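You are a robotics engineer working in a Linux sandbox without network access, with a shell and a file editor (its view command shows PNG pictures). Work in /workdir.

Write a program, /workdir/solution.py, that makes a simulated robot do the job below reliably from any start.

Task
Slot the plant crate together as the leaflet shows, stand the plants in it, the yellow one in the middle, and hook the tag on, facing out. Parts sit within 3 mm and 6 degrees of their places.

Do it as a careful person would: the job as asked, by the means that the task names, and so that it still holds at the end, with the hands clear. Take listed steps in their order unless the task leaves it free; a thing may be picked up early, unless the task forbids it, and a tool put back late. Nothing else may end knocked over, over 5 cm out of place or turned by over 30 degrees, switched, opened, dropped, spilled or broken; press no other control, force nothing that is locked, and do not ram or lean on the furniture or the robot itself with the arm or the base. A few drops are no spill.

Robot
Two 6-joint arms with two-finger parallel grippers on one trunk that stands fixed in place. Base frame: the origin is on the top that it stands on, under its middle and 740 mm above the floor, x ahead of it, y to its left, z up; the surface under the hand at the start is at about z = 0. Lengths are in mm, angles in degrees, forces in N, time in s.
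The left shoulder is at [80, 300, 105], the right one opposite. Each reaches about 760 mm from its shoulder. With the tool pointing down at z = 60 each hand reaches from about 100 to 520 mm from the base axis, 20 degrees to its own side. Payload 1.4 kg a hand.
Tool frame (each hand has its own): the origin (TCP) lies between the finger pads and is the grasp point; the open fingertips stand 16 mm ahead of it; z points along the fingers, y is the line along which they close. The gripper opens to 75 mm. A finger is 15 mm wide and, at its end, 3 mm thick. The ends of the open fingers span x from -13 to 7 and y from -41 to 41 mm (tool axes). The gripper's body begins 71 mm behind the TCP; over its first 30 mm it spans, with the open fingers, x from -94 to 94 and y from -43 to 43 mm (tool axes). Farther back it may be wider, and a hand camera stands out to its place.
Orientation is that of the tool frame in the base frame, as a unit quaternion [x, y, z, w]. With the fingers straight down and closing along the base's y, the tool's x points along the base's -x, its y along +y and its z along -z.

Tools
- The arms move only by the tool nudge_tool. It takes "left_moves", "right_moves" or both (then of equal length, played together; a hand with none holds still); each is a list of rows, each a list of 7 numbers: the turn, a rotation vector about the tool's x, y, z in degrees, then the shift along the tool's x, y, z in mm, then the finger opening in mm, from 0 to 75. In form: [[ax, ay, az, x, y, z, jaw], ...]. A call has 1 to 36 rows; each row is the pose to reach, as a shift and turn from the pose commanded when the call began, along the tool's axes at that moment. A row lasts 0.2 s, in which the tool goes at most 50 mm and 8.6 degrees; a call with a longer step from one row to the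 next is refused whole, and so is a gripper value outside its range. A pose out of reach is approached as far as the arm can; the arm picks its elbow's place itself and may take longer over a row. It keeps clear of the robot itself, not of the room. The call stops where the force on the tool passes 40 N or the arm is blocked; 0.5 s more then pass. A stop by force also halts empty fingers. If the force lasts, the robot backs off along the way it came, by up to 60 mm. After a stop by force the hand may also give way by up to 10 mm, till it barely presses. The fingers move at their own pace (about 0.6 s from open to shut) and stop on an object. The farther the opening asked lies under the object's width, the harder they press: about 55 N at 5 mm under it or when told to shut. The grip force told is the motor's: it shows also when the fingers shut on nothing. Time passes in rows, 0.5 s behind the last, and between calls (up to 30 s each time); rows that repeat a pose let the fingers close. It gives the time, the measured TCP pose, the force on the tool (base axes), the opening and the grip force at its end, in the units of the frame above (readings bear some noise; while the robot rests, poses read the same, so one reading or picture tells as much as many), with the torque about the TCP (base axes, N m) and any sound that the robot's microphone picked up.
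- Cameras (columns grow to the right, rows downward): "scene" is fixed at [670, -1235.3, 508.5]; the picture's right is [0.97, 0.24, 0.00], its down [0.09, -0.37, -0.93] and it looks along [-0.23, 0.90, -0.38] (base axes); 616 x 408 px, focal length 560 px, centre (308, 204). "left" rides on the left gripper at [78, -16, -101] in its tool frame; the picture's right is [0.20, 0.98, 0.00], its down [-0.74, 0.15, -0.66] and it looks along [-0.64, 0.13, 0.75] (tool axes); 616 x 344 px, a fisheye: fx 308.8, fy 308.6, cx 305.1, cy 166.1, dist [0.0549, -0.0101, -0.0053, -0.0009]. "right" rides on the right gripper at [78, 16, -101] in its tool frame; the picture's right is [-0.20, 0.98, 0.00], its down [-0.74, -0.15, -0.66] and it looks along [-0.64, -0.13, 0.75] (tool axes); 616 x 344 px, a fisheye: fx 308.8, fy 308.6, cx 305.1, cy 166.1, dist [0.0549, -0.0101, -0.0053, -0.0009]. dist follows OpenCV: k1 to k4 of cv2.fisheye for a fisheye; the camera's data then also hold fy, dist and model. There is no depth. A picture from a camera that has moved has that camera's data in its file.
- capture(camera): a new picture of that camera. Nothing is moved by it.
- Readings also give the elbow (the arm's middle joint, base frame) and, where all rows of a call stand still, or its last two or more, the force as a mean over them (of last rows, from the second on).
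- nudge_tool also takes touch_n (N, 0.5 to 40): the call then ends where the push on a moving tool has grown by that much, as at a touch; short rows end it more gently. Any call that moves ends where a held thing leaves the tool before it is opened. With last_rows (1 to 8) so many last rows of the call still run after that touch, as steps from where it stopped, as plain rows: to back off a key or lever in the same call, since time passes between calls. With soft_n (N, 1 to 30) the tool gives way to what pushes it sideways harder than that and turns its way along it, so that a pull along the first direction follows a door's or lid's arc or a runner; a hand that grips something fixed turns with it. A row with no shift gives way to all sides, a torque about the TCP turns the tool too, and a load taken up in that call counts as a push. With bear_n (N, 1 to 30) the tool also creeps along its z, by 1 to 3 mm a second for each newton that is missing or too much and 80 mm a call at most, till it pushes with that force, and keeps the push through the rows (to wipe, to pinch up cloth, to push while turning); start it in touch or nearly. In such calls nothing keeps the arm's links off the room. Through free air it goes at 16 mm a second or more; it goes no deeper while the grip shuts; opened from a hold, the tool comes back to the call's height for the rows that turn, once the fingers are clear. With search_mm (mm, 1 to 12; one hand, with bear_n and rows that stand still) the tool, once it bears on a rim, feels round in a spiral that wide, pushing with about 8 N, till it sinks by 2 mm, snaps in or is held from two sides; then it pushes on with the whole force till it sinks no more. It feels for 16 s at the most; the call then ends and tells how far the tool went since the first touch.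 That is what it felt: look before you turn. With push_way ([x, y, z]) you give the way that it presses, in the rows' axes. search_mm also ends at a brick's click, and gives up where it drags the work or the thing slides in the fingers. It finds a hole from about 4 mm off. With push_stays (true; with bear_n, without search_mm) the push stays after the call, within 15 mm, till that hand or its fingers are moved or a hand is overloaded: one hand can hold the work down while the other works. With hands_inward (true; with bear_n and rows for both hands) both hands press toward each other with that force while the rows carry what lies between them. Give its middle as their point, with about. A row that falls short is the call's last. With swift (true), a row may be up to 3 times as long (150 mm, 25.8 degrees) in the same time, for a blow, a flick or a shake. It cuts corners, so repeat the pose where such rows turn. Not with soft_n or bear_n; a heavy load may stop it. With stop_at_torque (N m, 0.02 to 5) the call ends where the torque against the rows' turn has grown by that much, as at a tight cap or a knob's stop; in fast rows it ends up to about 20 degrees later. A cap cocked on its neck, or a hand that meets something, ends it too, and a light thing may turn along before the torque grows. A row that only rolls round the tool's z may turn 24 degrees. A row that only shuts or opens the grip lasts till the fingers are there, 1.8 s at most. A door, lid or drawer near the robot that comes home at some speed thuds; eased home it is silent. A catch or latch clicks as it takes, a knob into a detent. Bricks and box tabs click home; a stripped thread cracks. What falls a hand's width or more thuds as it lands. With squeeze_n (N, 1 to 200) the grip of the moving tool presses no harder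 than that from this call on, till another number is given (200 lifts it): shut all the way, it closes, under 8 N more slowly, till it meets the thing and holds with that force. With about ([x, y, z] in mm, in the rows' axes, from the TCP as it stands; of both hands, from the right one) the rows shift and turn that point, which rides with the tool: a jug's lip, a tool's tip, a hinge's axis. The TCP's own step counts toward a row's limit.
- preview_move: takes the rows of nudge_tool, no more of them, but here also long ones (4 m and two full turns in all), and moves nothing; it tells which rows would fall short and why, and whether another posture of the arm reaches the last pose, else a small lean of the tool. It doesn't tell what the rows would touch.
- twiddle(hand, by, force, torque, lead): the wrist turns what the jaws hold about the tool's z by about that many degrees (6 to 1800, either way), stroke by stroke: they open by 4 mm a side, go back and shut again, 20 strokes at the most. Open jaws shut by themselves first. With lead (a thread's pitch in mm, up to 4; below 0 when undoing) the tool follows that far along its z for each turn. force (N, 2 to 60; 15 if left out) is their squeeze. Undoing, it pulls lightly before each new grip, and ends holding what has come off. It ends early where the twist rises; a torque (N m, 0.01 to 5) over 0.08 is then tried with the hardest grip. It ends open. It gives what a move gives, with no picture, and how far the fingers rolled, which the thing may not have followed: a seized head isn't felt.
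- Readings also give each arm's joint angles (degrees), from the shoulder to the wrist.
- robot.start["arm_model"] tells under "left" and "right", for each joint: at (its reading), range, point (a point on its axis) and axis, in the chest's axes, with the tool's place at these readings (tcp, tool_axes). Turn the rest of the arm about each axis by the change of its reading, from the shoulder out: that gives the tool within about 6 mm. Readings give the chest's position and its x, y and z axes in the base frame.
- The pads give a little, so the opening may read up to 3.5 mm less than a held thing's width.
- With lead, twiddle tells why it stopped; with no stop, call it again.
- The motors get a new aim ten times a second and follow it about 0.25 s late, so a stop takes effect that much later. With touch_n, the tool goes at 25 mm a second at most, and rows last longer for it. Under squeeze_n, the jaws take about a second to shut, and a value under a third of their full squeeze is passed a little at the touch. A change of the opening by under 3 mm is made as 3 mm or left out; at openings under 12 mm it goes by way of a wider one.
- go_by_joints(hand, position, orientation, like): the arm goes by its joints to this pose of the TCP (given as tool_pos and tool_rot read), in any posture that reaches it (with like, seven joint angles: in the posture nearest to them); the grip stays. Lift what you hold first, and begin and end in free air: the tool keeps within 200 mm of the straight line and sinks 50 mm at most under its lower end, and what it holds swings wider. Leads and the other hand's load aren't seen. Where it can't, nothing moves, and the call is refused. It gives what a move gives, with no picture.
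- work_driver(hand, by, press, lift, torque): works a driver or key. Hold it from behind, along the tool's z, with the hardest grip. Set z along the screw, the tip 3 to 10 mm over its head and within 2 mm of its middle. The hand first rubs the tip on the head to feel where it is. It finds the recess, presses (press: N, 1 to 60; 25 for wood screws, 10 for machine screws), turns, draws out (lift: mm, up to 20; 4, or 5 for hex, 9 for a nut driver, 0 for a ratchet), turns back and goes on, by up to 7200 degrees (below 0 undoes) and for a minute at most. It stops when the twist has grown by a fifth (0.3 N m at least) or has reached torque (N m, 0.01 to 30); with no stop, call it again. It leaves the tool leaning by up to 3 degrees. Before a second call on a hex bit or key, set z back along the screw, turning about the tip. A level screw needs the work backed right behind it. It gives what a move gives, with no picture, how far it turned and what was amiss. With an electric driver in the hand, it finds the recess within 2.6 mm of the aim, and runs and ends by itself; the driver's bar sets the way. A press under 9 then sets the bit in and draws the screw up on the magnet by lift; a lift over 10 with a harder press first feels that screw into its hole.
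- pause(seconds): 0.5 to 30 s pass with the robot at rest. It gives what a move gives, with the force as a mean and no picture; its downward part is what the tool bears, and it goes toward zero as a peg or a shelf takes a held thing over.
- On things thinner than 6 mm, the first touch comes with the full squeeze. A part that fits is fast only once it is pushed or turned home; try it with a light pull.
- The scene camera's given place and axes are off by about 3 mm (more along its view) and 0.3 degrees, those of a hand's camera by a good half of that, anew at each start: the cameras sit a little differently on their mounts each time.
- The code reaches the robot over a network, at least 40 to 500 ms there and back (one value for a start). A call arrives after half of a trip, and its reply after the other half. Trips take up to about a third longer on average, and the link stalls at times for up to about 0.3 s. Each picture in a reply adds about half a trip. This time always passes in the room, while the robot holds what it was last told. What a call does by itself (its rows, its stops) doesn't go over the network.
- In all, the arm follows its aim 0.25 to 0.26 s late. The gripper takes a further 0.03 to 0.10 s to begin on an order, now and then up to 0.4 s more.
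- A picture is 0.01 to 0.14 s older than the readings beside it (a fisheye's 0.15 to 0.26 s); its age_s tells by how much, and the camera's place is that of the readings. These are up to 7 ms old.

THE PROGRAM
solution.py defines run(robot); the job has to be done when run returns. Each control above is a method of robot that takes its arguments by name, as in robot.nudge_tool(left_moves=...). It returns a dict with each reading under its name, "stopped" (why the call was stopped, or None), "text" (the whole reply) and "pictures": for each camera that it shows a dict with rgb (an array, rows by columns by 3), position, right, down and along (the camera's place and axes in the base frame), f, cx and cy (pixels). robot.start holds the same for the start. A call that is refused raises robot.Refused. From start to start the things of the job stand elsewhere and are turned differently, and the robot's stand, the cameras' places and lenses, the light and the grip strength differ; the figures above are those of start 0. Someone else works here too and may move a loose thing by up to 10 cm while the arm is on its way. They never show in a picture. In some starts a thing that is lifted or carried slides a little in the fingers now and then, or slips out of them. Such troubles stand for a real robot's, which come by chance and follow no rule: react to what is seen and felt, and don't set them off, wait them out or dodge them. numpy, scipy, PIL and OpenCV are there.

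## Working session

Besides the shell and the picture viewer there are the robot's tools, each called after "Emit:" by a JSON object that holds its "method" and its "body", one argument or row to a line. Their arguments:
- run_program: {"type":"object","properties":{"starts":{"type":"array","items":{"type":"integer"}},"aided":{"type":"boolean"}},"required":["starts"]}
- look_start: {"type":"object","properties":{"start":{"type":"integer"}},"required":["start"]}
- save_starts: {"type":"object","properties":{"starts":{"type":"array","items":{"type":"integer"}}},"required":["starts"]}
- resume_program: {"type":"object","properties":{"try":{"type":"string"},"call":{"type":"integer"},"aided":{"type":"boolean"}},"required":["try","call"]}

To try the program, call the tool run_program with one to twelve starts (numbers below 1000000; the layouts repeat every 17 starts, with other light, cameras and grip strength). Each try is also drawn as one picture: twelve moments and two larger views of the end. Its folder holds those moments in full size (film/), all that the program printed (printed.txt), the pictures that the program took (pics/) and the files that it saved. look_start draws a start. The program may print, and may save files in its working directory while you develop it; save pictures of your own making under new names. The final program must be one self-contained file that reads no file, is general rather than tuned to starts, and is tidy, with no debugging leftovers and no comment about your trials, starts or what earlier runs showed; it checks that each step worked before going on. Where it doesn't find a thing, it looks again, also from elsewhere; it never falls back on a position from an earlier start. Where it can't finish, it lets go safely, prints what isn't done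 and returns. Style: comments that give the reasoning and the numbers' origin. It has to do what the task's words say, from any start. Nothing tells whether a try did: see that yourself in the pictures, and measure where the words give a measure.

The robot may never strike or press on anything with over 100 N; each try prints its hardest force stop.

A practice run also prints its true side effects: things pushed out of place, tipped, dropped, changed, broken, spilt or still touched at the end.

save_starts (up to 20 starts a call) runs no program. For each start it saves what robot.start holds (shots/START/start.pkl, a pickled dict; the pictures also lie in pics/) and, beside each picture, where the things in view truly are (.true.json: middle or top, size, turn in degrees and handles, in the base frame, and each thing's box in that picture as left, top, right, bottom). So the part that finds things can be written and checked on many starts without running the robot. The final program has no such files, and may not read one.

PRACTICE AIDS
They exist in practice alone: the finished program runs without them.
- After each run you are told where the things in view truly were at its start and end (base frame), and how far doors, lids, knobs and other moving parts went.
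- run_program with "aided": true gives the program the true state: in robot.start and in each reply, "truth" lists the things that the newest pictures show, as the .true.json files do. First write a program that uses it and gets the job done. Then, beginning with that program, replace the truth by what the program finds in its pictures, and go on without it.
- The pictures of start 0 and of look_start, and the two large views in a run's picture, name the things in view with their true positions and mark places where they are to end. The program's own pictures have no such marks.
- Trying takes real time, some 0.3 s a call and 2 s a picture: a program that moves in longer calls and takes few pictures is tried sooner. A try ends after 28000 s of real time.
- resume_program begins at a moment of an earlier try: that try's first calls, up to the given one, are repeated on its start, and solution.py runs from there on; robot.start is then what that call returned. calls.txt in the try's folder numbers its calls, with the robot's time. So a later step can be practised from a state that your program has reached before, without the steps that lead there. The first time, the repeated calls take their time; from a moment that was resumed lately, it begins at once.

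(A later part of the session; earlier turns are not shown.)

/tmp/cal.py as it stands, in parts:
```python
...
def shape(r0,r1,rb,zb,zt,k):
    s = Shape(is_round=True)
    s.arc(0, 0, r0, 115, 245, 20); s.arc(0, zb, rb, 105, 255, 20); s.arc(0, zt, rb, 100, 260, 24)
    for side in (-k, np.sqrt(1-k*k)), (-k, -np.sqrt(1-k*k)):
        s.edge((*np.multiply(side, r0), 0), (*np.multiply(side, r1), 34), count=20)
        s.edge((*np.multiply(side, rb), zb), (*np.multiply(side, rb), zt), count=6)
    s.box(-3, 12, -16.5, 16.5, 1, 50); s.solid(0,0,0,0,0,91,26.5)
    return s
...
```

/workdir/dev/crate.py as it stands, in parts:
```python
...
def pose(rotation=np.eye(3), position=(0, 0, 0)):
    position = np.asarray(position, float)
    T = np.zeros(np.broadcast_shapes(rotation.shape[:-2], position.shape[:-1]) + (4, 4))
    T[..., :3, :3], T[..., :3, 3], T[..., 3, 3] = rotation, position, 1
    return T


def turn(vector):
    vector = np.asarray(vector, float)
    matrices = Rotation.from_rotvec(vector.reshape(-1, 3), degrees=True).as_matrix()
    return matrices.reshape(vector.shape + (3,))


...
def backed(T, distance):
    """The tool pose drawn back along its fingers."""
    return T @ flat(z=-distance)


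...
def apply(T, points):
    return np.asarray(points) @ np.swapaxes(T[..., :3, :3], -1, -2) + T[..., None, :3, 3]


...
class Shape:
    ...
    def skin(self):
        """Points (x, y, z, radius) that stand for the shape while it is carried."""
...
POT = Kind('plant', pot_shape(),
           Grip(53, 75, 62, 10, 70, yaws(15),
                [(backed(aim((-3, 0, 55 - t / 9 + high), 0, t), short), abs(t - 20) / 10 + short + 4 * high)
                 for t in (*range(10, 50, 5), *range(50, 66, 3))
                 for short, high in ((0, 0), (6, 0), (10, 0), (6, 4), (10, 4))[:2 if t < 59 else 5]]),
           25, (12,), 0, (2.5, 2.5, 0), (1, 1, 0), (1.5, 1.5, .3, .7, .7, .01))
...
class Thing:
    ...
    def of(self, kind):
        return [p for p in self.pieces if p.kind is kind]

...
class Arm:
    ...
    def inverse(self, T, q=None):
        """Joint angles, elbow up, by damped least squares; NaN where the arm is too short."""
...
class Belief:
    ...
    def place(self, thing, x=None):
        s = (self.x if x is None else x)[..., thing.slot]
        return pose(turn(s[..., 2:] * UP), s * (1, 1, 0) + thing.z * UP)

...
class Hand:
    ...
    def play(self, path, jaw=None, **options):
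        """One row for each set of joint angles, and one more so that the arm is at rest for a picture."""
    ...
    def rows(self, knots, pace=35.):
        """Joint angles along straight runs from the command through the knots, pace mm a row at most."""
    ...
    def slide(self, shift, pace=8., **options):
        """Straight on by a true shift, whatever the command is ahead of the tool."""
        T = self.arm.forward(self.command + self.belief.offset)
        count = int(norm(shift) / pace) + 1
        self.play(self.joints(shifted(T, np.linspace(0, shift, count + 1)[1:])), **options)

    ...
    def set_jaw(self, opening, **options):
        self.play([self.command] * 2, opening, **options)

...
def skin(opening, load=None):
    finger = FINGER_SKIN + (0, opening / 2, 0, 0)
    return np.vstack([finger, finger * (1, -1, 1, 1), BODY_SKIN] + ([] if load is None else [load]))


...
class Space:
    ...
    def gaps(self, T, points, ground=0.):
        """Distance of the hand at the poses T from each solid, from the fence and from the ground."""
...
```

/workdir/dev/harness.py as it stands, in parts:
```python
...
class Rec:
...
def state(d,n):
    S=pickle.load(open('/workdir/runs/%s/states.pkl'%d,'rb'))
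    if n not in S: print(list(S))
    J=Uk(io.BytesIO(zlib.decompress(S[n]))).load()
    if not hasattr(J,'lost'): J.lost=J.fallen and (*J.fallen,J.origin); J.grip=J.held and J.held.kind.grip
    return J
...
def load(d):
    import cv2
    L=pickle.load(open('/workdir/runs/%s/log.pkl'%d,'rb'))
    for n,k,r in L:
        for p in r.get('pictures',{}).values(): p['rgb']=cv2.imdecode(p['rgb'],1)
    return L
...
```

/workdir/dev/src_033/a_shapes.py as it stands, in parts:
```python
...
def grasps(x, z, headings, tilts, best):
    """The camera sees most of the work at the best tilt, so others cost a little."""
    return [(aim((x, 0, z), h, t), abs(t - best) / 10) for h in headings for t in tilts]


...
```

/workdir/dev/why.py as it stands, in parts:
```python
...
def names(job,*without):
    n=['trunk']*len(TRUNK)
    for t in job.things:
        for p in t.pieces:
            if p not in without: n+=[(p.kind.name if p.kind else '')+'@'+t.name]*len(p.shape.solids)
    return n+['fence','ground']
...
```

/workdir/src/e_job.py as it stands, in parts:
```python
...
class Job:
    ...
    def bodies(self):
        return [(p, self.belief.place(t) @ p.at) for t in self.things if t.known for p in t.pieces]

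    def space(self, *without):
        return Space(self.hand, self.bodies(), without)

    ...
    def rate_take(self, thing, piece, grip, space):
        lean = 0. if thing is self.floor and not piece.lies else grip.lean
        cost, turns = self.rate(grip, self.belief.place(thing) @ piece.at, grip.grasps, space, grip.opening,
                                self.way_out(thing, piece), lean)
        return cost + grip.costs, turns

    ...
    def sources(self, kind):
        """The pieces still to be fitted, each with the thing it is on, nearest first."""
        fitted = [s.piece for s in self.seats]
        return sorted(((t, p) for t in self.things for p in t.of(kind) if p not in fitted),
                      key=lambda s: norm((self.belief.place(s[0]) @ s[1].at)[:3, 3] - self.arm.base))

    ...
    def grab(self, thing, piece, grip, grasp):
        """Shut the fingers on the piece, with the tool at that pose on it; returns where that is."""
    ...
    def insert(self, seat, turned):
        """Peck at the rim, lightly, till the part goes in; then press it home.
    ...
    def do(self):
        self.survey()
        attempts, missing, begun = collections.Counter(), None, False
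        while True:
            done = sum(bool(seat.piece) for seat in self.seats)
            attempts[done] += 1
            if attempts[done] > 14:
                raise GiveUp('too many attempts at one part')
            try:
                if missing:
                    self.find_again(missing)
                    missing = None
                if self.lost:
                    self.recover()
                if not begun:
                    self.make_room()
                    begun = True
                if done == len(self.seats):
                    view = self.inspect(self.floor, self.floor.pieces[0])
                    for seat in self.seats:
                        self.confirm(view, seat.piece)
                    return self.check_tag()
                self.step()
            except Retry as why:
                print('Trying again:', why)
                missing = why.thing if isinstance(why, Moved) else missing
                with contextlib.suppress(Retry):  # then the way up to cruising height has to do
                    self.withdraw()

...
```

View /workdir/v/a.png

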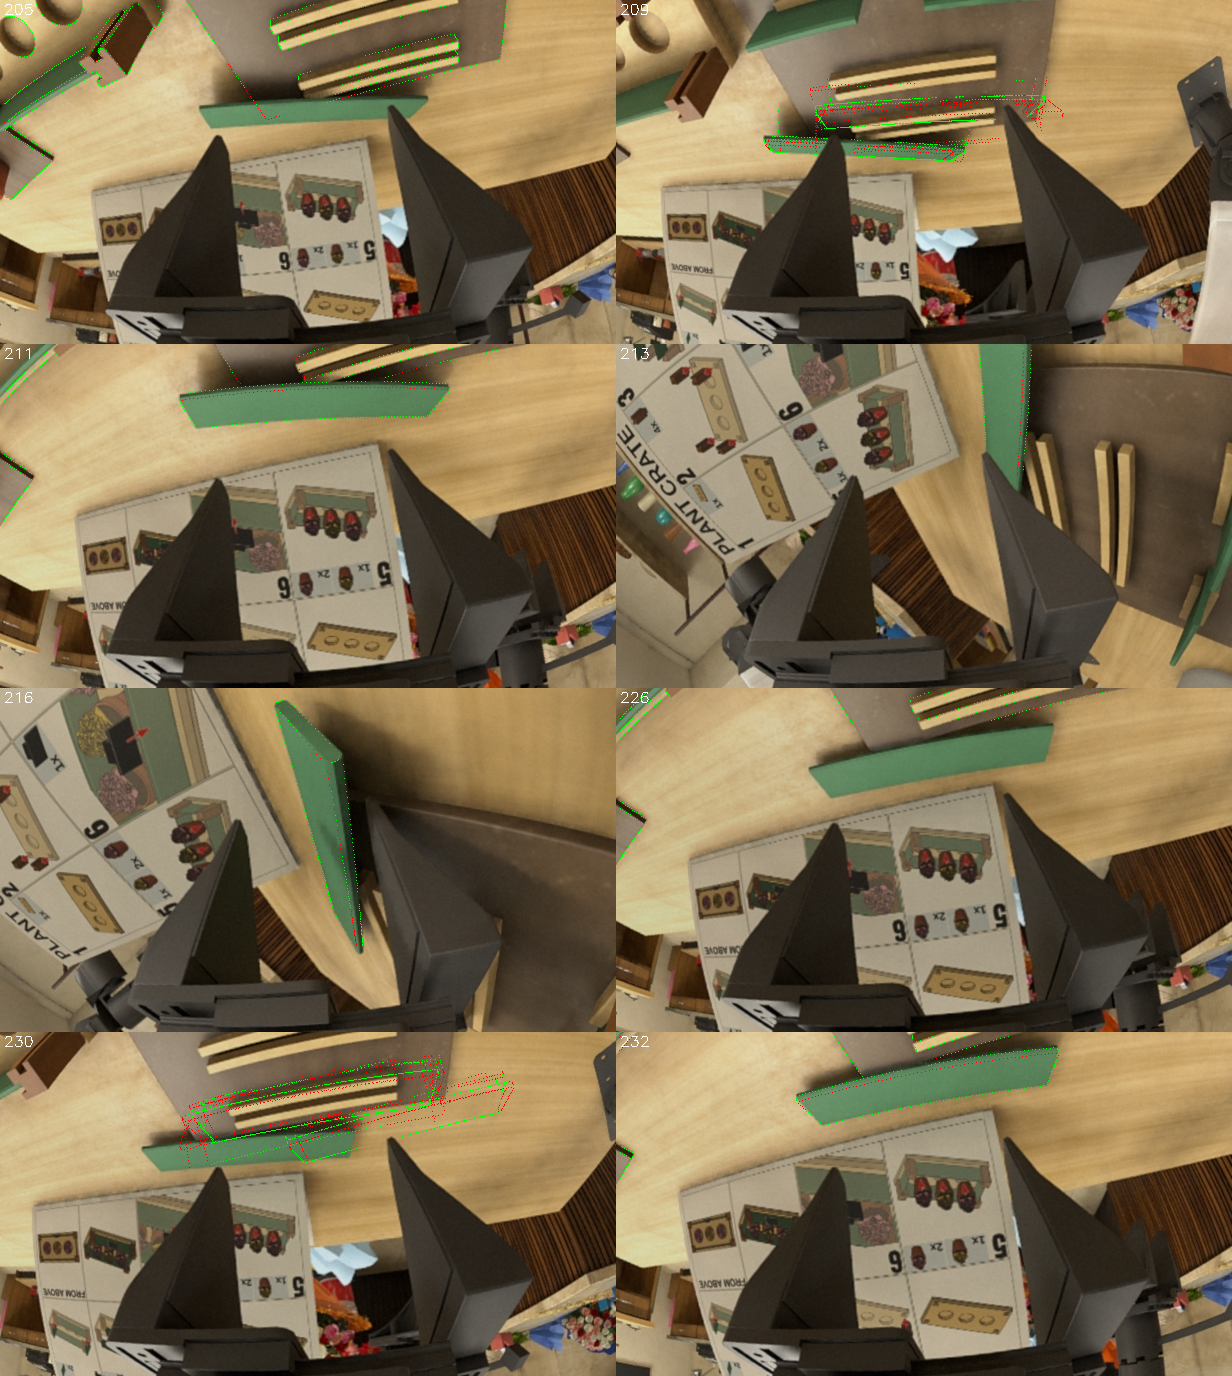

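```bash
cd /workdir && cat > /tmp/w.py <<'E'
import sys,pickle,numpy as np
sys.path.insert(0,'dev'); import harness as H, crate as C
H.R=None
for n in 211,232:
    J=H.state('053_start101',n)
    th,pc=[(t,p) for t,p in J.sources(C.LONG)][0]
    P=J.belief.place(th)@pc.at
    print(n,'slat normal',P[:3,1].round(2),'up',P[:3,2].round(2),'corners z',C.apply(P,[(x,0,z) for x in (-105,105) for z in (0,50)])[:,2])
    sp=J.space(pc); names=['trunk']*len(C.TRUNK)+[(p.kind.name if p.kind else 'board%d'%i) for p,_ in J.bodies() if p is not pc for i,s in enumerate(p.shape.solids)]+['fence','ground']
    for nm,g in ('direct',C.FALLEN[C.LONG].direct),('rescue',C.FALLEN[C.LONG].rescue):
        cost,turns=J.rate_take(th,pc,g,sp); print(' ',nm,np.sort(cost)[:5])
        rolls=np.unique([-g.lean,0,g.lean]); TT=np.array([T@C.pose(C.turn([r,0,0])) for T in g.turns for r in rolls])
        T=C.backed(P@TT[:,None]@g.grasps,g.brush).reshape(-1,4,4)
        room=J.arm.room(J.arm.inverse(T)-J.belief.offset); gp=sp.gaps(T,C.skin(g.opening))
        sc=np.minimum(room,gp.min(1))
        for i in np.argsort(-sc)[:5]:
            o=gp[i].argsort()[:3]
            print('     pos',T[i,:3,3],'z',T[i,:3,2].round(2),'room %.0f'%room[i],[(names[k],round(float(gp[i,k]),1)) for k in o])
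E
python /tmp/w.py
```

```text
211 slat normal [0.3 0.2 0.9] up [-0.8 -0.4  0.4] corners z [ 1.6 21.6 12.8 32.8]
  direct [ 85.4  91.9  92.5  93.1 125. ]
     pos [426.5 -69.1  39.4] z [ 0.5  0.5 -0.7] room 32 [('board0', 0.0), ('long slat', 0.1), ('post', 5.6)]
     pos [426.5 -69.1  39.4] z [ 0.6  0.5 -0.7] room 34 [('board0', -0.5), ('post', 1.6), ('long slat', 4.7)]
     pos [426.5 -69.1  39.4] z [ 0.6  0.4 -0.7] room 36 [('board0', -0.9), ('post', 2.3), ('ground', 7.0)]
     pos [432.4 -66.4  33.2] z [ 0.7  0.1 -0.7] room 41 [('board0', -1.0), ('ground', 0.2), ('board4', 4.8)]
     pos [432.4 -66.4  33.2] z [ 0.8 -0.  -0.6] room 46 [('board4', -1.1), ('board0', -1.0), ('ground', 0.1)]
  rescue [inf inf inf inf inf]
     pos [371.9  68.6  29.6] z [-0.5  0.1 -0.9] room -90 [('fence', -21.3), ('ground', 1.2), ('board0', 19.1)]
     pos [369.7  73.2  29.8] z [-0.4 -0.  -0.9] room -90 [('fence', -40.0), ('ground', 1.8), ('board0', 19.9)]
     pos [367.1  77.8  29. ] z [-0.3 -0.2 -0.9] room -90 [('fence', -63.9), ('ground', 1.5), ('board0', 20.4)]
     pos [364.9  82.6  29.2] z [-0.2 -0.4 -0.9] room -90 [('fence', -84.6), ('ground', 1.2), ('board0', 21.7)]
     pos [394.   26.   32.1] z [-0.5  0.1 -0.9] room -90 [('fence', -8.8), ('ground', 3.7), ('board5', 11.0)]
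232 slat normal [0.2 0.2 0.9] up [-0.7 -0.6  0.3] corners z [-0.5 15.1 -0.  15.6]
  direct [inf inf inf inf inf]
     pos [459.1 -56.2  25.8] z [ 0.6  0.5 -0.6] room 27 [('ground', -7.2), ('board0', -1.2), ('board4', 10.1)]
     pos [459.1 -56.2  25.8] z [ 0.1  0.8 -0.5] room 10 [('ground', -7.3), ('board0', 0.3), ('post', 6.2)]
     pos [459.1 -56.2  25.8] z [ 0.6  0.6 -0.6] room 26 [('ground', -7.5), ('board0', -1.3), ('board4', 14.3)]
     pos [459.1 -56.2  25.8] z [ 0.2  0.8 -0.5] room 14 [('ground', -7.5), ('board0', -0.3), ('post', 8.6)]
     pos [459.1 -56.2  25.8] z [ 0.5  0.6 -0.6] room 24 [('ground', -7.6), ('board0', -1.3), ('board4', 19.3)]
  rescue [inf inf inf inf inf]
     pos [377.7  67.9  24.9] z [-0.5  0.1 -0.9] room -90 [('fence', -10.4), ('ground', -1.2), ('board0', 12.2)]
     pos [374.6  71.9  25.4] z [-0.4 -0.  -0.9] room -90 [('fence', -24.7), ('ground', -0.5), ('board0', 13.1)]
     pos [371.2  75.9  24.9] z [-0.2 -0.2 -0.9] room -90 [('fence', -45.4), ('ground', -0.2), ('board0', 13.6)]
     pos [367.9  80.2  25.4] z [-0.1 -0.4 -0.9] room -90 [('fence', -63.6), ('ground', -0.3), ('board0', 14.7)]
     pos [364.6  84.   24.9] z [ 0.  -0.5 -0.9] room -90 [('fence', -78.5), ('ground', -0.9), ('board0', 14.3)]
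```

```bash
cd /workdir && for f in $(grep -l "slipped" runs/*/printed.txt); do d=$(dirname $f); if [ -f $d/detail.txt ] && ! grep -q INJECTED $d/detail.txt && grep -q "locate timber" $d/detail.txt; then echo "$d: $(grep -B60 -m1 'SAY.*slipped' $d/detail.txt | grep -E 'TAKE' | tail -1 | cut -c1-60) || $(tr '\n' ';' < $f | sed 's/Trying again: //g' | cut -c1-200)"; fi; done; echo; for f in $(grep -l INJECTED runs/*/detail.txt); do d=$(dirname $f); echo "$d: $(grep -m1 TAKE $f | cut -c1-50) || $(tr '\n' ';' < $d/printed.txt | sed 's/Trying again: //g' | cut -c1-170)"; done
```

```text
runs/024_start10: [281] TAKE plant pink plant [0. 0.] heading 15 tilt 40 t 462 || a part has slipped;the pink plant is not where it was;Stopped: the pink plant cannot be found.  Not done: plant, plant, plant, tag.;
runs/024_start36: [150] TAKE long slat timber board [-0.  60.4] heading -180 t || a part has slipped;The crate is built, planted and tagged.;
runs/028_start10: [157] TAKE long slat timber board [ 0.  60.3] heading -180 t || a part has slipped;Stopped: a long slat has fallen where it cannot be taken by its faces.  Not done: long slat, long slat, end slat, end slat, plant, plant, plant, tag.;
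runs/028_start43: [322] TAKE plant other pink plant [0. 0.] heading -15 tilt 4 || a part has slipped;The crate is built, planted and tagged.;
runs/039_start49: [337] TAKE plant pink plant [0. 0.] heading -10 tilt 20 t 59 || a part has slipped;the pink plant is not where it was;the pink plant is not where it was;the pink plant is not where it was;the pink plant is not where it was;the pink plant is not where it was;the pi
runs/046_start2: [370] TAKE plant yellow plant [0. 0.] heading -30 tilt 59 t  || a part has slipped;the yellow plant is not where it was;The crate is built, planted and tagged.;
runs/047_start76: [307] TAKE plant other pink plant [0. 0.] heading 0 tilt 53  || a part has slipped;the other pink plant is not where it was;The crate is built, planted and tagged.;
runs/052_start84: [363] TAKE plant yellow plant [0. 0.] heading 0 tilt 59 t 63 || the plant has slipped;The crate is built, planted and tagged.;
runs/053_start101: [187] TAKE long slat timber board [ -0.8 119. ] heading -179 || a part has slipped;the loose part is not where it was;the loose part is not where it was;Stopped: the fingers cannot get at the fallen long slat.  Not done: long slat, end slat, end slat, plant, plant

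runs/026_start33: [0] TAKE post timber board [  26. -110.] heading - || a part has slipped;parts done;
runs/027_start33: [0] TAKE post timber board [  26. -110.] heading - || a part has slipped;a part has slipped;a part has slipped;Stopped: a post has fallen;
runs/029_start46: [0] TAKE post timber board [ -26. -110.] heading 1 || a part has slipped;the loose part is not where it was;a row fell short;a row fell short;a row fell short;a row fell short;a row fell short;the loose part is not where it 
runs/031_start46: [0] TAKE post timber board [  78. -110.] heading 0 || a part has slipped;the loose part is not where it was;the loose part is not where it was;Stopped: the loose part cannot be found;
runs/032_start46: [0] TAKE post timber board [  78. -110.] heading 0 || a part has slipped;the loose part is not where it was;the loose part is not where it was;Stopped: a fallen post is out of reach;
runs/037_start46: [0] TAKE end slat timber board [ 58.3 -20.2] headi || a part has slipped;parts done;
runs/038_start46: [0] TAKE end slat timber board [ 58.3 -20.2] headi || a part has slipped;the loose part is not where it was;the loose part is not where it was;a part has slipped;the loose part is not where it was;the loose part is not where
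runs/051_start79: [0] TAKE end slat timber board [ 58.5 -20.1] headi || a part has slipped;the loose part is not where it was;parts done;
```

```bash
cd /workdir && python - <<'E'
import pickle
print(list(pickle.load(open('runs/053_start98/states.pkl','rb'))))
E
grep -n "TAKE\|STAGE" runs/053_start98/detail.txt | tail -9
cat > dev/exp_play.py <<'E'
import sys,numpy as np,traceback
sys.path.insert(0,'/workdir/dev')
import harness as H, crate as C
from dataclasses import replace
def run(robot):
    H.R=R=H.Rec(robot); J=H.state(TRY,CALL); hand=J.hand
    piece=J.floor.of(C.POT)[0]
    def truth(tag):
        t=robot.capture(camera='scene')['truth']; t=t['things'] if isinstance(t,dict) else t
        f=[x for x in t if x['name']=='crate floor'][0]
        p=min((x for x in t if 'dianthus' in x['name']),key=lambda x:np.hypot(*(np.array(x['centre'])-f['centre'])[:2]))
        print(tag,'floor',f['centre'],f['yaw'],'pot',p['centre'],p['tilt'])
    truth('start')
    grip=replace(C.POT.grip,opening=65)
    cost,turns=J.rate_take(J.floor,piece,grip,J.space(piece)); i=cost.argmin()
    J.grab(J.floor,piece,grip,turns[i]@grip.grasps[i]); home=hand.command.copy()
    for a in list(range(0,360,45))+list(range(22,360,90)):
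        hand.set_jaw(0,squeeze_n=10); hand.set_jaw(0)
        hand.slide(C.turn([0,0,a])@(6.5,0,0),2); truth('held %d'%a)
        hand.set_jaw(63); truth('free %d'%a)
        hand.play(hand.rows([home],3))
E
```

```text
[38, 48, 67, 77, 96, 106, 123, 133, 154, 164, 181, 192, 211, 222, 247, 258, 278, 290, 309, 321, 331, 345, 366, 378, 388, 400, 419, 431, 'end']
233:[247] TAKE end slat timber board [-58.2 -20.4] heading -180 tilt 15 t 509.8 cpu 113
269:[278] TAKE plant pink plant [0. 0.] heading 0 tilt 25 t 581.7 cpu 137
306:[309] TAKE plant other pink plant [0. 0.] heading 0 tilt 50 t 650.6 cpu 149
315:[321] STAGE
323:[331] TAKE plant other pink plant [0. 0.] heading 16 tilt 15 t 706.9 cpu 163
362:[366] TAKE plant yellow plant [0. 0.] heading -15 tilt 45 t 783.3 cpu 173
371:[378] STAGE
377:[388] TAKE plant yellow plant [0. 0.] heading -32 tilt 20 t 829.5 cpu 179
410:[419] TAKE tag plant board [   0.1 -100. ] heading -0 tilt 28 t 897.2 cpu 191
```

```bash
cd /workdir; cat solution.py; ls dev; cat dev/exp_play.py; wc -l dev/crate.py src/*.py; diff -r src dev/src_052
```

```text
import sys; sys.path.insert(0,'/workdir/dev')
from harness import run
__pycache__
ba.py
build.sh
cam.py
check.py
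cmp.py
crate.py
crate_014.py
crate_015.py
crate_019.py
crate_024.py
detours.py
dry.py
dry2.py
ed.py
exp_play.py
fallback_020.py
feas.py
feas2.py
feas3.py
forces.py
harness.py
heldcheck.py
inject.json
inject.py
kin.py
layouts.py
lib0.py
mont.py
mot.py
ov.py
perchcheck.py
pics.py
potgaps.py
potstats.py
potsteep.py
rawpics.py
reper.py
selfcol.py
show.py
shut.py
slips.py
src_024
src_033
src_043
src_045
src_052
stats.py
still.py
surveycheck.py
t1.py
t2.py
t3.py
t4.py
vis.py
why.py
wrapper.py
wrapper_inject.py
wrapper_slide.py
import sys,numpy as np,traceback
sys.path.insert(0,'/workdir/dev')
import harness as H, crate as C
from dataclasses import replace
def run(robot):
    H.R=R=H.Rec(robot); J=H.state(TRY,CALL); hand=J.hand
    piece=J.floor.of(C.POT)[0]
    def truth(tag):
        t=robot.capture(camera='scene')['truth']; t=t['things'] if isinstance(t,dict) else t
        f=[x for x in t if x['name']=='crate floor'][0]
        p=min((x for x in t if 'dianthus' in x['name']),key=lambda x:np.hypot(*(np.array(x['centre'])-f['centre'])[:2]))
        print(tag,'floor',f['centre'],f['yaw'],'pot',p['centre'],p['tilt'])
    truth('start')
    grip=replace(C.POT.grip,opening=65)
    cost,turns=J.rate_take(J.floor,piece,grip,J.space(piece)); i=cost.argmin()
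    J.grab(J.floor,piece,grip,turns[i]@grip.grasps[i]); home=hand.command.copy()
    for a in list(range(0,360,45))+list(range(22,360,90)):
        hand.set_jaw(0,squeeze_n=10); hand.set_jaw(0)
        hand.slide(C.turn([0,0,a])@(6.5,0,0),2); truth('held %d'%a)
        hand.set_jaw(63); truth('free %d'%a)
        hand.play(hand.rows([home],3))
  2128 dev/crate.py
   394 src/a_shapes.py
   263 src/b_vision.py
   379 src/c_arm.py
   200 src/d_search.py
   892 src/e_job.py
  4256 total
diff -r src/e_job.py dev/src_052/e_job.py
448,449c448
<             # Tilted by over 43 degrees, the hand brushes the crate and drags a pot to the wall of its hole.
<             # So a plant that is too far for a steeper grasp is first set down nearer.
---
>             # One that is too far for a grasp that also suits the crate is taken anyhow, and set down nearer.
451,453c450
<                 put = puts[POT.grip][j] + CRAMPED * (POT.grip.grasps[:, 2, 2] > -.73)
<                 detour = put.min() + 20
<                 cost = takes[i][0] + np.minimum(put, detour)
---
>                 cost = takes[i][0] + np.minimum(puts[POT.grip][j], 2 * CRAMPED)
455,456c452
<                     *way, seat = pick(i, j, cost)
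<                     return *way, seat if put[cost.argmin()] < detour else None
---
>                     return pick(i, j, cost)
721,722c717
<         options = [(upright, range(330, 500, 30), (0,)), (upright, (240, 280, 320), (-90, 90)),
<                    (upright, (510, 540), (0,))]
---
>         options = [(upright, range(330, 500, 30), (0,)), (upright, (240, 280, 320), (-90, 90))]
```

```bash
cd /workdir; cat src/e_job.py | sed -n 1,460p
```

```text
# ---------------------------------------------------------------- the job

GLIMPSE = 25  # edge samples that will do where a place is already known closely
SEATED = (1, 1, 1, 1, 1, 2.5)  # how far a piece that went home may be from its place
TAG_MIDDLE = .6  # where the camera, looking along the slat, measures a tag that hangs in its middle


class Seat:
    """A place in the crate, and the piece that has been fitted there."""

    def __init__(self, kind, at, after=(), blossom=None):
        self.kind, self.at, self.after, self.blossom, self.piece = kind, at, after, blossom, None
        self.hover = 80 - at[2, 3] if kind is POT else kind.rims[0] + 7  # a pot has to pass the posts

    def home(self):
        """Where the piece belongs on the floor, given how the pieces that bear it really stand."""
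        if self.kind in (LONG, END):
            a, b = (seat.piece.at for seat in self.after)
            ends = []
            for post, other in (a, b), (b, a):
                bottoms = apply(post, [(5.9, GROOVE_OFFSET, POST_HEIGHT), (GROOVE_OFFSET, 5.9, POST_HEIGHT)])
                ends.append(bottoms[norm(bottoms - other[:3, 3], axis=1).argmin()])
            dx, dy, _ = ends[0] - ends[1]
            return flat(*np.mean(ends, 0)[:2], np.degrees(np.arctan2(dy, dx)), FLOOR_TOP)
        if self.kind is TAG:
            top = apply(self.after[0].piece.at, [(0, 0, SLAT_HEIGHT)])[0]
            return flat(self.at[0, 3], top[1], 0, top[2])
        return self.at


def crate_seats():
    """In the leaflet's order; the crate's front is its -y side."""
    posts = [Seat(POST, flat(x, y, yaw, FLOOR_TOP)) for x, y, yaw in MORTISES]
    longs = [Seat(LONG, flat(0, y, 0, FLOOR_TOP), after) for y, after in ((47.5, posts[::2]), (-47.5, posts[1::2]))]
    ends = [Seat(END, flat(x, 0, 90, FLOOR_TOP), after) for x, after in ((114.5, posts[:2]), (-114.5, posts[2:]))]
    # The near hole is the tightest for the hand, so it gets the nearest plant, which is held most steeply.
    pots = [Seat(POT, flat(x, 0, 0, POT_HOLE_BOTTOM), blossom=pink if x else yellow) for x in POT_HOLES]
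    return posts + longs + ends + pots + [Seat(TAG, flat(TAG_MIDDLE, -47.5, 0, FLOOR_TOP + SLAT_HEIGHT), longs[1:])]


class Job:
    # Survey rings: radius, height and tilt of the hand.  The first shows nearly all within reach.
    RINGS = (250, 180, 13), (180, 150, 0), (330, 200, 22)

    def __init__(self, robot):
        def pieces(kind, places):
            return [Piece(kind.shape, at, kind) for at in places]

        kit = [('crate floor', [Piece(floor_shape())]),
               ('timber board', [Piece(rack_shape())] + pieces(POST, POST_SOCKETS)
                + pieces(LONG, LONG_HOLDERS) + pieces(END, END_HOLDERS)),
               ('plant board', [Piece(tray_shape())] + pieces(TAG, [TAG_ON_STAND]))]
        kit += [(name + ' plant', pieces(POT, [np.eye(4)])) for name in ('pink', 'yellow', 'other pink')]
        kit += [('loose part', []) for _ in POST_SOCKETS]
        self.things = [Thing(name, slice(Belief.THINGS + 3 * i, Belief.THINGS + 3 * i + 3), parts)
                       for i, (name, parts) in enumerate(kit)]
        self.floor, self.rack, self.tray = self.things[:3]
        self.plants, self.spares = self.things[3:6], self.things[6:]
        self.blossom = {plant.pieces[0]: b for plant, b in zip(self.plants, (pink, yellow, pink))}
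        self.seats = crate_seats()
        self.hand = Hand(robot, len(self.things))
        self.arm, self.belief = self.hand.arm, self.hand.belief
        self.held = self.grip = self.goal = None  # the piece in the fingers, how it is held, and its seat
        self.gripped = 0.  # the opening at which it was taken
        self.origin = None  # the thing that it stood on, and its place there
        self.lost = None  # a piece that has fallen, the point where that was noticed, and its origin
        self.rng = np.random.default_rng(0)

    # ------------------------------------------------------------ the map

    def bodies(self):
        return [(p, self.belief.place(t) @ p.at) for t in self.things if t.known for p in t.pieces]

    def space(self, *without):
        return Space(self.hand, self.bodies(), without)

    def in_the_way(self, camera, pieces):
        """All else that may hide the pieces, in that camera's frame."""
        bodies = self.bodies() + ([(self.held, self.belief.tool() @ self.belief.in_hand())] if self.held else [])
        return [(p.shape, inv(camera) @ T) for p, T in bodies if p not in pieces]

    def hand_skin(self, opening):
        if not self.held:
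            return skin(opening)
        load = self.held.shape.skin()
        return skin(self.grip.width, np.c_[apply(self.belief.in_hand(), load[:, :3]), load[:, 3]])

    # ------------------------------------------------------------ moving

    def aimed(self):
        return self.arm.forward(self.hand.command + self.belief.offset)

    def route(self, start, end, opening, ground=0.):
        return self.space().route(start, end, self.hand_skin(opening), self.rng, ground)

    def travel(self, T, opening=None, height=CRUISE):
        """Up to cruising height and over to the point of it that is nearest to T."""
        hand = self.hand
        opening = hand.jaw if opening is None else opening
        space, points = self.space(), self.hand_skin(max(opening, hand.jaw))
        first, last = (hand.joints(space.above(P, points, height)) for P in (self.aimed(), T))
        if norm(first - hand.command) > .5:
            hand.play(hand.rows(self.route(hand.command, first, hand.jaw), 20))
        hand.play(hand.rows(self.route(first, last, opening, height - 18)), None if self.held else opening)

    def move(self, T):
        self.hand.play(self.hand.rows(self.route(self.hand.command, self.hand.joints(T), self.hand.jaw), 20))

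    def approach(self, T, away):
        """From cruising height, or from near by, to T along the line from T + away."""
        start = self.hand.joints(shifted(T, away))
        self.hand.ease(T, away, self.route(self.hand.command, start, self.hand.jaw)[:-1])

    # ------------------------------------------------------------ looking

    def match(self, view, pieces, where, least, doubts):
        """Whether the picture shows the pieces at where(x), or None if too little of them is in view.

        Each of the doubts lets more of the state give way.  They are tried in turn till the
        outline fits well, and a bolder one has to fit clearly better to be believed.
        """
        belief, best = self.belief, None
        others = self.in_the_way(belief.camera(), pieces)
        for rank, doubt in enumerate(doubts):
            for slot, spread in doubt:
                belief.loosen(slot, spread)
            prior = belief.expect(where)
            match = track(view, pieces, prior[0], prior[2], others, self.rng)
            if match.seen < least and not rank:
                return None
            score = match.share - .07 * rank - .003 * match.surprise
            if match.seen >= least and self.credible(view, match, pieces[0], others) and (not best or score > best[0]):
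                best = score, belief.P.copy(), prior, match
            if best and best[0] > .8 - .07 * rank:
                break
        if best:
            _, belief.P, prior, match = best
            belief.update(*prior, match)
            for piece, at in zip(pieces, match.places):
                piece.at = at
        return bool(best)

    def credible(self, view, match, piece, others):
        if piece.kind is POT and piece is not self.held:  # the pots are all alike
            if (blooms(view, match.T @ piece.at, self.blossom[piece]) is False
                    or any(shape is POT.shape and norm((T - match.T)[:3, 3]) < 40 for shape, T in others)):
                return False
        # A board that is off by one socket still has over half of its many edges in place.
        return match.share > (.68 if match.seen > 300 else .58) and match.surprise < 35

    def see(self, view, thing, least=None):
        """A loose thing creeps when it is touched; at second thought, it or the arm's errors have jumped."""
        doubts = [[(thing.slot, (.5, .5, .15))], [(thing.slot, (4, 4, 1.2)), (Belief.OFFSET, (0, *5 * [.4]))]]
        return self.match(view, thing.pieces, lambda x: self.belief.place(thing, x), least or thing.ample, doubts)

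    def see_held(self, view):
        """The pads fix a flat part sideways; between them it can slide by a centimetre and swing a little.

        Where it is not found, the doubt stays in the filter, and the next picture is searched more widely.
        """
        rock = .5 if self.held.kind is POT else .03
        doubts = [[(Belief.GRIP, spread)] for spread in (
            (.5, rock / 2, .5, rock, .5, rock), (3, .1, 3, .7, 3, .5), (6, .1, 9, .7, 4, .5))]
        return self.match(view, [self.held], lambda x: self.belief.tool(x) @ self.belief.in_hand(x), GLIMPSE, doubts)

    def look(self):
        view = self.hand.look()
        if self.held:
            if not self.holds():
                raise Retry('the %s has slipped' % self.held.kind.name)
            self.see_held(view)
        return view

    def look_at(self, point):
        """A picture that has the point just over the fingertips, taken from well above the work."""
        ways = np.array(list(itertools.product(range(0, 45, 5), range(230, 500, 30))))
        poses = np.array([aim(point, self.arm.bearing(point), tilt) @ pose(position=-far * SIGHT - CAMERA[:3, 3])
                          for tilt, far in ways])
        opening = self.hand.jaw if self.held else 75
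        points = self.hand_skin(opening)
        cost = (self.space().cost(poses, points) + ways @ (.1, .1)
                + np.maximum(CRUISE + 25 - lowest(poses, points), 0))
        self.travel(poses[cost.argmin()], opening)
        return self.look()

    def observe(self, thing):
        """Take a picture and bring the held part and the thing up to date."""
        view = self.look()
        if self.see(view, thing, GLIMPSE) is False:
            raise Moved(thing)
        return view

    def inspect(self, thing, piece):
        """Look over the thing before reaching in: from near by, the camera sees little of it."""
        view = self.look_at((self.belief.place(thing) @ piece.at)[:3, 3] * (1, 1, 0) + 30 * UP)
        if not self.see(view, thing, GLIMPSE if thing in self.spares else None):
            raise Moved(thing)
        self.see_neighbours(view, thing)
        return view

    def see_neighbours(self, view, thing):
        """What the hand has to pass on its way to the thing."""
        if thing in self.spares:
            neighbours = self.rack, self.floor, self.tray
        else:
            neighbours = () if thing in (self.rack, self.floor) else (self.tray, *self.plants)
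        for other in neighbours:
            if other.pieces and other is not thing:
                self.see(view, other)

    def refit(self, view, piece, spread, thing=None):
        """Measure how a piece sits in the crate or the thing: whether it was found, or None if it hardly shows."""
        camera = self.belief.camera()
        frame = inv(camera) @ self.belief.place(thing or self.floor)
        match = track(view, [Piece(piece.shape)], frame @ piece.at, np.diag(np.square(spread)),
                      self.in_the_way(camera, [piece]), self.rng)
        if match.seen >= 20 and match.share >= .55:
            piece.at = inv(frame) @ match.T
            return True
        if piece.kind is POT:  # the slats hide the pot, but not its flowers
            return blooms(view, frame @ piece.at, self.blossom[piece])
        return None if match.seen < 30 else False

    def find_grooves(self, view, thing, post):
        """A post that has been on its side may be a quarter turn off on the map."""
        camera = self.belief.camera()
        frame, others = inv(camera) @ self.belief.place(thing), self.in_the_way(camera, [post])
        post.settle(max((post.at @ yaw for yaw in yaws(90)), key=lambda at: track(
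            view, [Piece(post.shape)], frame @ at, np.eye(6), others, self.rng).evidence))

    def sweep(self, ring, bearings):
        """Pictures from along a ring round the arm's base, with the joint readings of each."""
        radius, height, tilt = ring
        poses = [aim(self.arm.around(b, radius, height), b, tilt) for b in bearings]
        self.travel(poses[0], 75)
        shots = []
        for T in poses:
            self.hand.play(self.hand.rows([self.hand.joints(T)]))
            shots.append((self.hand.look(), self.belief.q))
        return shots

    def cameras(self, shots):
        mount = CAMERA @ twist(self.belief.x[Belief.MOUNT])
        return [(view, self.arm.forward(q + self.belief.offset) @ mount) for view, q in shots]

    def locate(self, thing, shots, centre, reach):
        """Search the pictures for the thing, and put it on the map if its outline fits somewhere."""
        shots, best = self.cameras(shots), (0, None, None)
        # The pots are all alike, and so are the two boards: the places of the others are left out.
        if thing in self.plants:
            taken = [(T[:3, 3], 45) for p, T in self.bodies() if p.kind is POT and p not in thing.pieces]
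            guesses = Plan(shots, centre, reach, taken).plants(self.blossom[thing.pieces[0]])
        else:
            taken = [(T[:3, 3], 150) for p, T in self.bodies() if not p.kind and p not in thing.pieces]
            guesses = Plan(shots, centre, reach, taken).outlines(thing.pieces)
        spread = np.diag(np.square([12, 12, 2, .6, .6, 2]))
        for guess in guesses:
            z = self.ground_at(guess[:2]) if thing in self.plants else 0.
            place = flat(*guess, z)
            sights = [(view, camera, inv(camera) @ place, self.in_the_way(camera, thing.pieces))
                      for view, camera in shots]
            sights.sort(key=lambda s: -Samples(s[0], posed(thing.pieces, s[2]), s[3]).weight.sum() / norm(s[2][:3, 3]))
            for view, camera, expected, others in sights[:2]:
                match = track(view, thing.pieces, expected, spread, others, self.rng)
                if match.seen > thing.ample and match.share > max(.6, best[0]):
                    best = match.share, camera @ match.T, z
        if best[0]:
            _, T, thing.z = best
            yaw = yaw_of(T)
            if thing is self.floor:  # the same both ways round: its front is the side the kit is laid out to
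                front = yaw_of(self.belief.place(self.floor if thing.known else self.rack))
                yaw = front + (yaw - front + 90) % 180 - 90
            # At this low angle, a degree of doubt in the camera's pitch is 3 % of the distance.
            out = (T[:3, 3] - self.arm.base) * (1, 1, 0)
            self.belief.reset(thing.slot, (*T[:2, 3], yaw), (.015 * norm(out), .015 * norm(out), 2))
            self.belief.P[thing.slot, thing.slot] += np.outer(.03 * out, .03 * out)
            thing.known = True
        return bool(best[0])

    def locate_lying(self, thing, shots, centre, reach):
        """The same for a part that has fallen over: every way of lying is tried on each patch of its colour."""
        piece = thing.pieces[0]
        fallen, bare, shots = FALLEN[piece.kind], [Piece(piece.shape)], self.cameras(shots)
        parts = [(p.shape, T) for p, T in self.bodies() if p.kind and p is not piece]
        plan = Plan([(view.without([(s, inv(camera) @ T) for s, T in parts]), camera) for view, camera in shots],
                    centre, reach)
        ways = [shifted(way, BOARD_TOP * UP) for way in fallen.attitudes]

        def clearness(shot, T):
            view, camera = shot
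            samples = Samples(view, [(piece.shape, inv(camera) @ T)], self.in_the_way(camera, [piece]))
            return samples.weight.sum() / norm((camera - T)[:3, 3])

        def fitted(shot, T, spread):
            view, camera = shot
            match = track(view, bare, inv(camera) @ T, spread, self.in_the_way(camera, [piece]), self.rng)
            return match, camera @ match.T

        for patch in plan.patches(fallen.colour or self.blossom[piece], *fallen.patch):
            if self.space(piece).beyond(patch[:3, 3]) > 25:  # the leaflet shows such parts too
                continue
            shots.sort(key=lambda shot: -clearness(shot, patch @ ways[-1]))
            fits = [fitted(shots[0], patch @ way, np.diag(np.square([7, 7, 7, 9, 9, 8]))) for way in ways]
            fits.sort(key=lambda f: -f[0].evidence)
            # A second picture, from elsewhere, settles the distance and throws out chance matches.
            pairs = [(match, *fitted(shots[1], T, match.covariance + np.diag(np.square([2, 2, 2, 1, 1, 1]))))
                     for match, T in fits[:5]]
            first, second, T = max(pairs, key=lambda p: p[0].evidence + p[1].evidence)
            if min(first.share, second.share) > .72 and min(first.seen, second.seen) > 30:
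                self.enter(thing, piece, T)
                return True
        return False

    def enter(self, thing, piece, T):
        """Put a part that is on its own on the map."""
        self.belief.reset(thing.slot, (*T[:2, 3], 0), (4, 4, 2))
        thing.z, thing.known, thing.pieces = T[2, 3], True, [piece]
        piece.settle(pose(T[:3, :3]))

    def ground_at(self, xy):
        local = np.abs(inv(self.belief.place(self.tray)) @ (*xy, 0, 1))
        return BOARD_TOP if self.tray.known and local[0] < 120 and local[1] < 150 else 0.

    def survey(self):
        bearings = np.arange(-60, 61, 15.)
        shots = self.sweep(self.RINGS[0], bearings)
        for ring in self.RINGS[1:]:
            bearings = bearings[::-1]
            shots += self.sweep(ring, bearings)
            if not self.rack.known:
                level_camera(self.belief, shots)
            for thing in self.rack, self.floor, self.tray, *self.plants:
                if not thing.known and (thing is self.rack or self.rack.known):
                    self.locate(thing, shots, self.arm.around(0, 350, 0), 520)
            if all(thing.known for thing in self.things if thing.pieces):
                return
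        raise GiveUp('not found: ' + ', '.join(t.name for t in self.things if t.pieces and not t.known))

    def find_again(self, thing):
        """It may have been moved, or have fallen over: look from above, then from farther and farther round."""
        centre = self.belief.place(thing)[:3, 3] * (1, 1, 0)
        view = self.look_at(centre + 30 * UP)
        self.belief.loosen(thing.slot, (20, 20, 0) if thing in self.plants else (6, 6, 2))
        if thing in self.spares:  # it may have rolled or tipped, which following it would not show
            self.see_neighbours(view, thing)
        elif self.see(view, thing):
            return
        if thing is self.floor and self.match(view, thing.pieces[:1], lambda x: self.belief.place(thing, x), 60, [[]]):
            for piece in thing.pieces[1:]:  # the floor has stayed, so something on it may not have
                self.confirm(view, piece)
        shots, piece = [(view, self.belief.q)], thing.pieces[0]

        def found(reach):
            if piece.kind is POT:
                piece.settle(np.eye(4))
            return (thing not in self.spares and self.locate(thing, shots, centre, reach)
                    or piece.kind in FALLEN and self.locate_lying(thing, shots, centre, reach))

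        bearing = self.arm.bearing(centre)
        for side in -1, 1:
            shots.append((self.look_at(centre + turn([0, 0, bearing]) @ (-50, 70 * side, 30)), self.belief.q))
        if found(200):
            return
        rings = sorted(self.RINGS, key=lambda ring: abs(ring[0] + 120 - norm(centre - self.arm.base)))
        for ring, span in zip(rings, (15, 30, 60)):
            shots += self.sweep(ring, np.unique(np.clip(bearing + np.arange(-span, span + 1, 15), -75, 65)))
            if found(320 + 3 * span):
                return
        raise GiveUp('the %s cannot be found' % thing.name)

    # ------------------------------------------------------------ choosing grasps

    def rate(self, grip, place, grasps, space, opening, lift, lean=0.):
        """Cost of each grasp on a part at that place, and the turn of the part that gives it."""
        rolls = np.unique([-lean, 0, lean])
        turns = np.array([T @ pose(turn([roll, 0, 0])) for T in grip.turns for roll in rolls])
        T = backed(place @ turns[:, None] @ grasps, grip.brush)
        cost = (space.cost(T, skin(opening)) + .5 * space.cost(backed(T, grip.run_in), skin(opening))
                + .5 * space.cost(shifted(T, lift), skin(grip.width)) + np.tile(abs(rolls), len(grip.turns))[:, None])
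        return cost.min(0), turns[cost.argmin(0)]

    def rate_seat(self, seat, grasps, spare=0.):
        grip = seat.kind.grip
        return self.rate(grip, self.belief.place(self.floor) @ seat.home(), grasps, self.space(),
                         grip.release, (seat.hover + 14 + spare) * UP)

    def rate_ahead(self, seat, grasps):
        """The same before the part is taken: it had better still get there after sliding down by 8 mm."""
        return np.minimum(self.rate_seat(seat, grasps, 8)[0], self.rate_seat(seat, grasps)[0] + 2 * CRAMPED)

    def rate_take(self, thing, piece, grip, space):
        lean = 0. if thing is self.floor and not piece.lies else grip.lean
        cost, turns = self.rate(grip, self.belief.place(thing) @ piece.at, grip.grasps, space, grip.opening,
                                self.way_out(thing, piece), lean)
        return cost + grip.costs, turns

    def way_out(self, thing, piece):
        """Up out of the holder; where that is free, also inward, as the arm reaches higher there."""
        kind, place = piece.kind, self.belief.place(thing) @ piece.at
        if thing is self.floor and not piece.lies:
            return (kind.rims[0] + 12) * UP
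        inward = unit((self.arm.base - place[:3, 3]) * (1, 1, 0))
        free = {POT: 12 * inward, TAG: 22 * (inward @ place[:3, 0]) * place[:3, 0]}
        return kind.lift * UP + free.get(kind, 0)

    def open_seats(self, kind, piece=None):
        return [s for s in self.seats if s.kind is kind and not s.piece and all(a.piece for a in s.after)
                and (piece is None or s.blossom is self.blossom.get(piece))]

    def sources(self, kind):
        """The pieces still to be fitted, each with the thing it is on, nearest first."""
        fitted = [s.piece for s in self.seats]
        return sorted(((t, p) for t in self.things for p in t.of(kind) if p not in fitted),
                      key=lambda s: norm((self.belief.place(s[0]) @ s[1].at)[:3, 3] - self.arm.base))

    def choose(self, kind):
        """The next piece, with the thing it is on, its grip, its turn, its grasp and its seat, if it can go there."""
        sources, takes, cleared = [], [], self.space(*(piece for _, piece in self.sources(kind)))
        for thing, piece in self.sources(kind):
            grip = FALLEN[kind].direct if piece.lies else kind.grip
            if thing is self.floor and not piece.lies:  # there is hardly more room than it was let go in
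                grip = replace(grip, opening=grip.release + 3)
            take = self.rate_take(thing, piece, grip, self.space(piece))
            if take[0].min() < HOPELESS or not (piece.lies or thing in self.spares):
                sources.append((thing, piece, grip))
                takes.append(take)
                continue
            rescue = FALLEN[kind].rescue
            cost, turns = self.rate_take(thing, piece, rescue, self.space(piece))
            if cost.min() < HOPELESS:
                return thing, piece, rescue, turns[cost.argmin()], rescue.grasps[cost.argmin()], None
            # Go on with the others only if that frees it; else they might be fitted on top of it.
            if min(self.rate_take(thing, piece, way, cleared)[0].min() for way in (grip, rescue)) > HOPELESS:
                sources = []
                break
        if not sources:
            raise GiveUp('the fingers cannot get at the fallen %s' % kind.name)
        seats = self.open_seats(kind)
        puts = {grip: np.array([self.rate_ahead(seat, grip.grasps) for seat in seats])
                for grip in {grip for _, _, grip in sources}}

        def pick(i, j, cost):
            best = cost.argmin()
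            return (*sources[i], takes[i][1][best], sources[i][2].grasps[best], seats[j])

        if kind is POT:
            # Tilted by over 43 degrees, the hand brushes the crate and drags a pot to the wall of its hole.
            # So a plant that is too far for a steeper grasp is first set down nearer.
            for j, i in itertools.product(range(len(seats)), range(len(sources))):
                put = puts[POT.grip][j] + CRAMPED * (POT.grip.grasps[:, 2, 2] > -.73)
                detour = put.min() + 20
                cost = takes[i][0] + np.minimum(put, detour)
                if seats[j].blossom is self.blossom[sources[i][1]] and cost.min() < HOPELESS:
                    *way, seat = pick(i, j, cost)
                    return *way, seat if put[cost.argmin()] < detour else None
            raise GiveUp('no plant is within reach')
        # Each of the others must keep a seat that it can be taken to once its neighbours are gone.
        # One that is out of its holder goes first, as it is easily knocked over.
        later = np.minimum([(self.rate_take(*source, cleared)[0] + puts[source[2]]).min(1) for source in sources], 1000)
```

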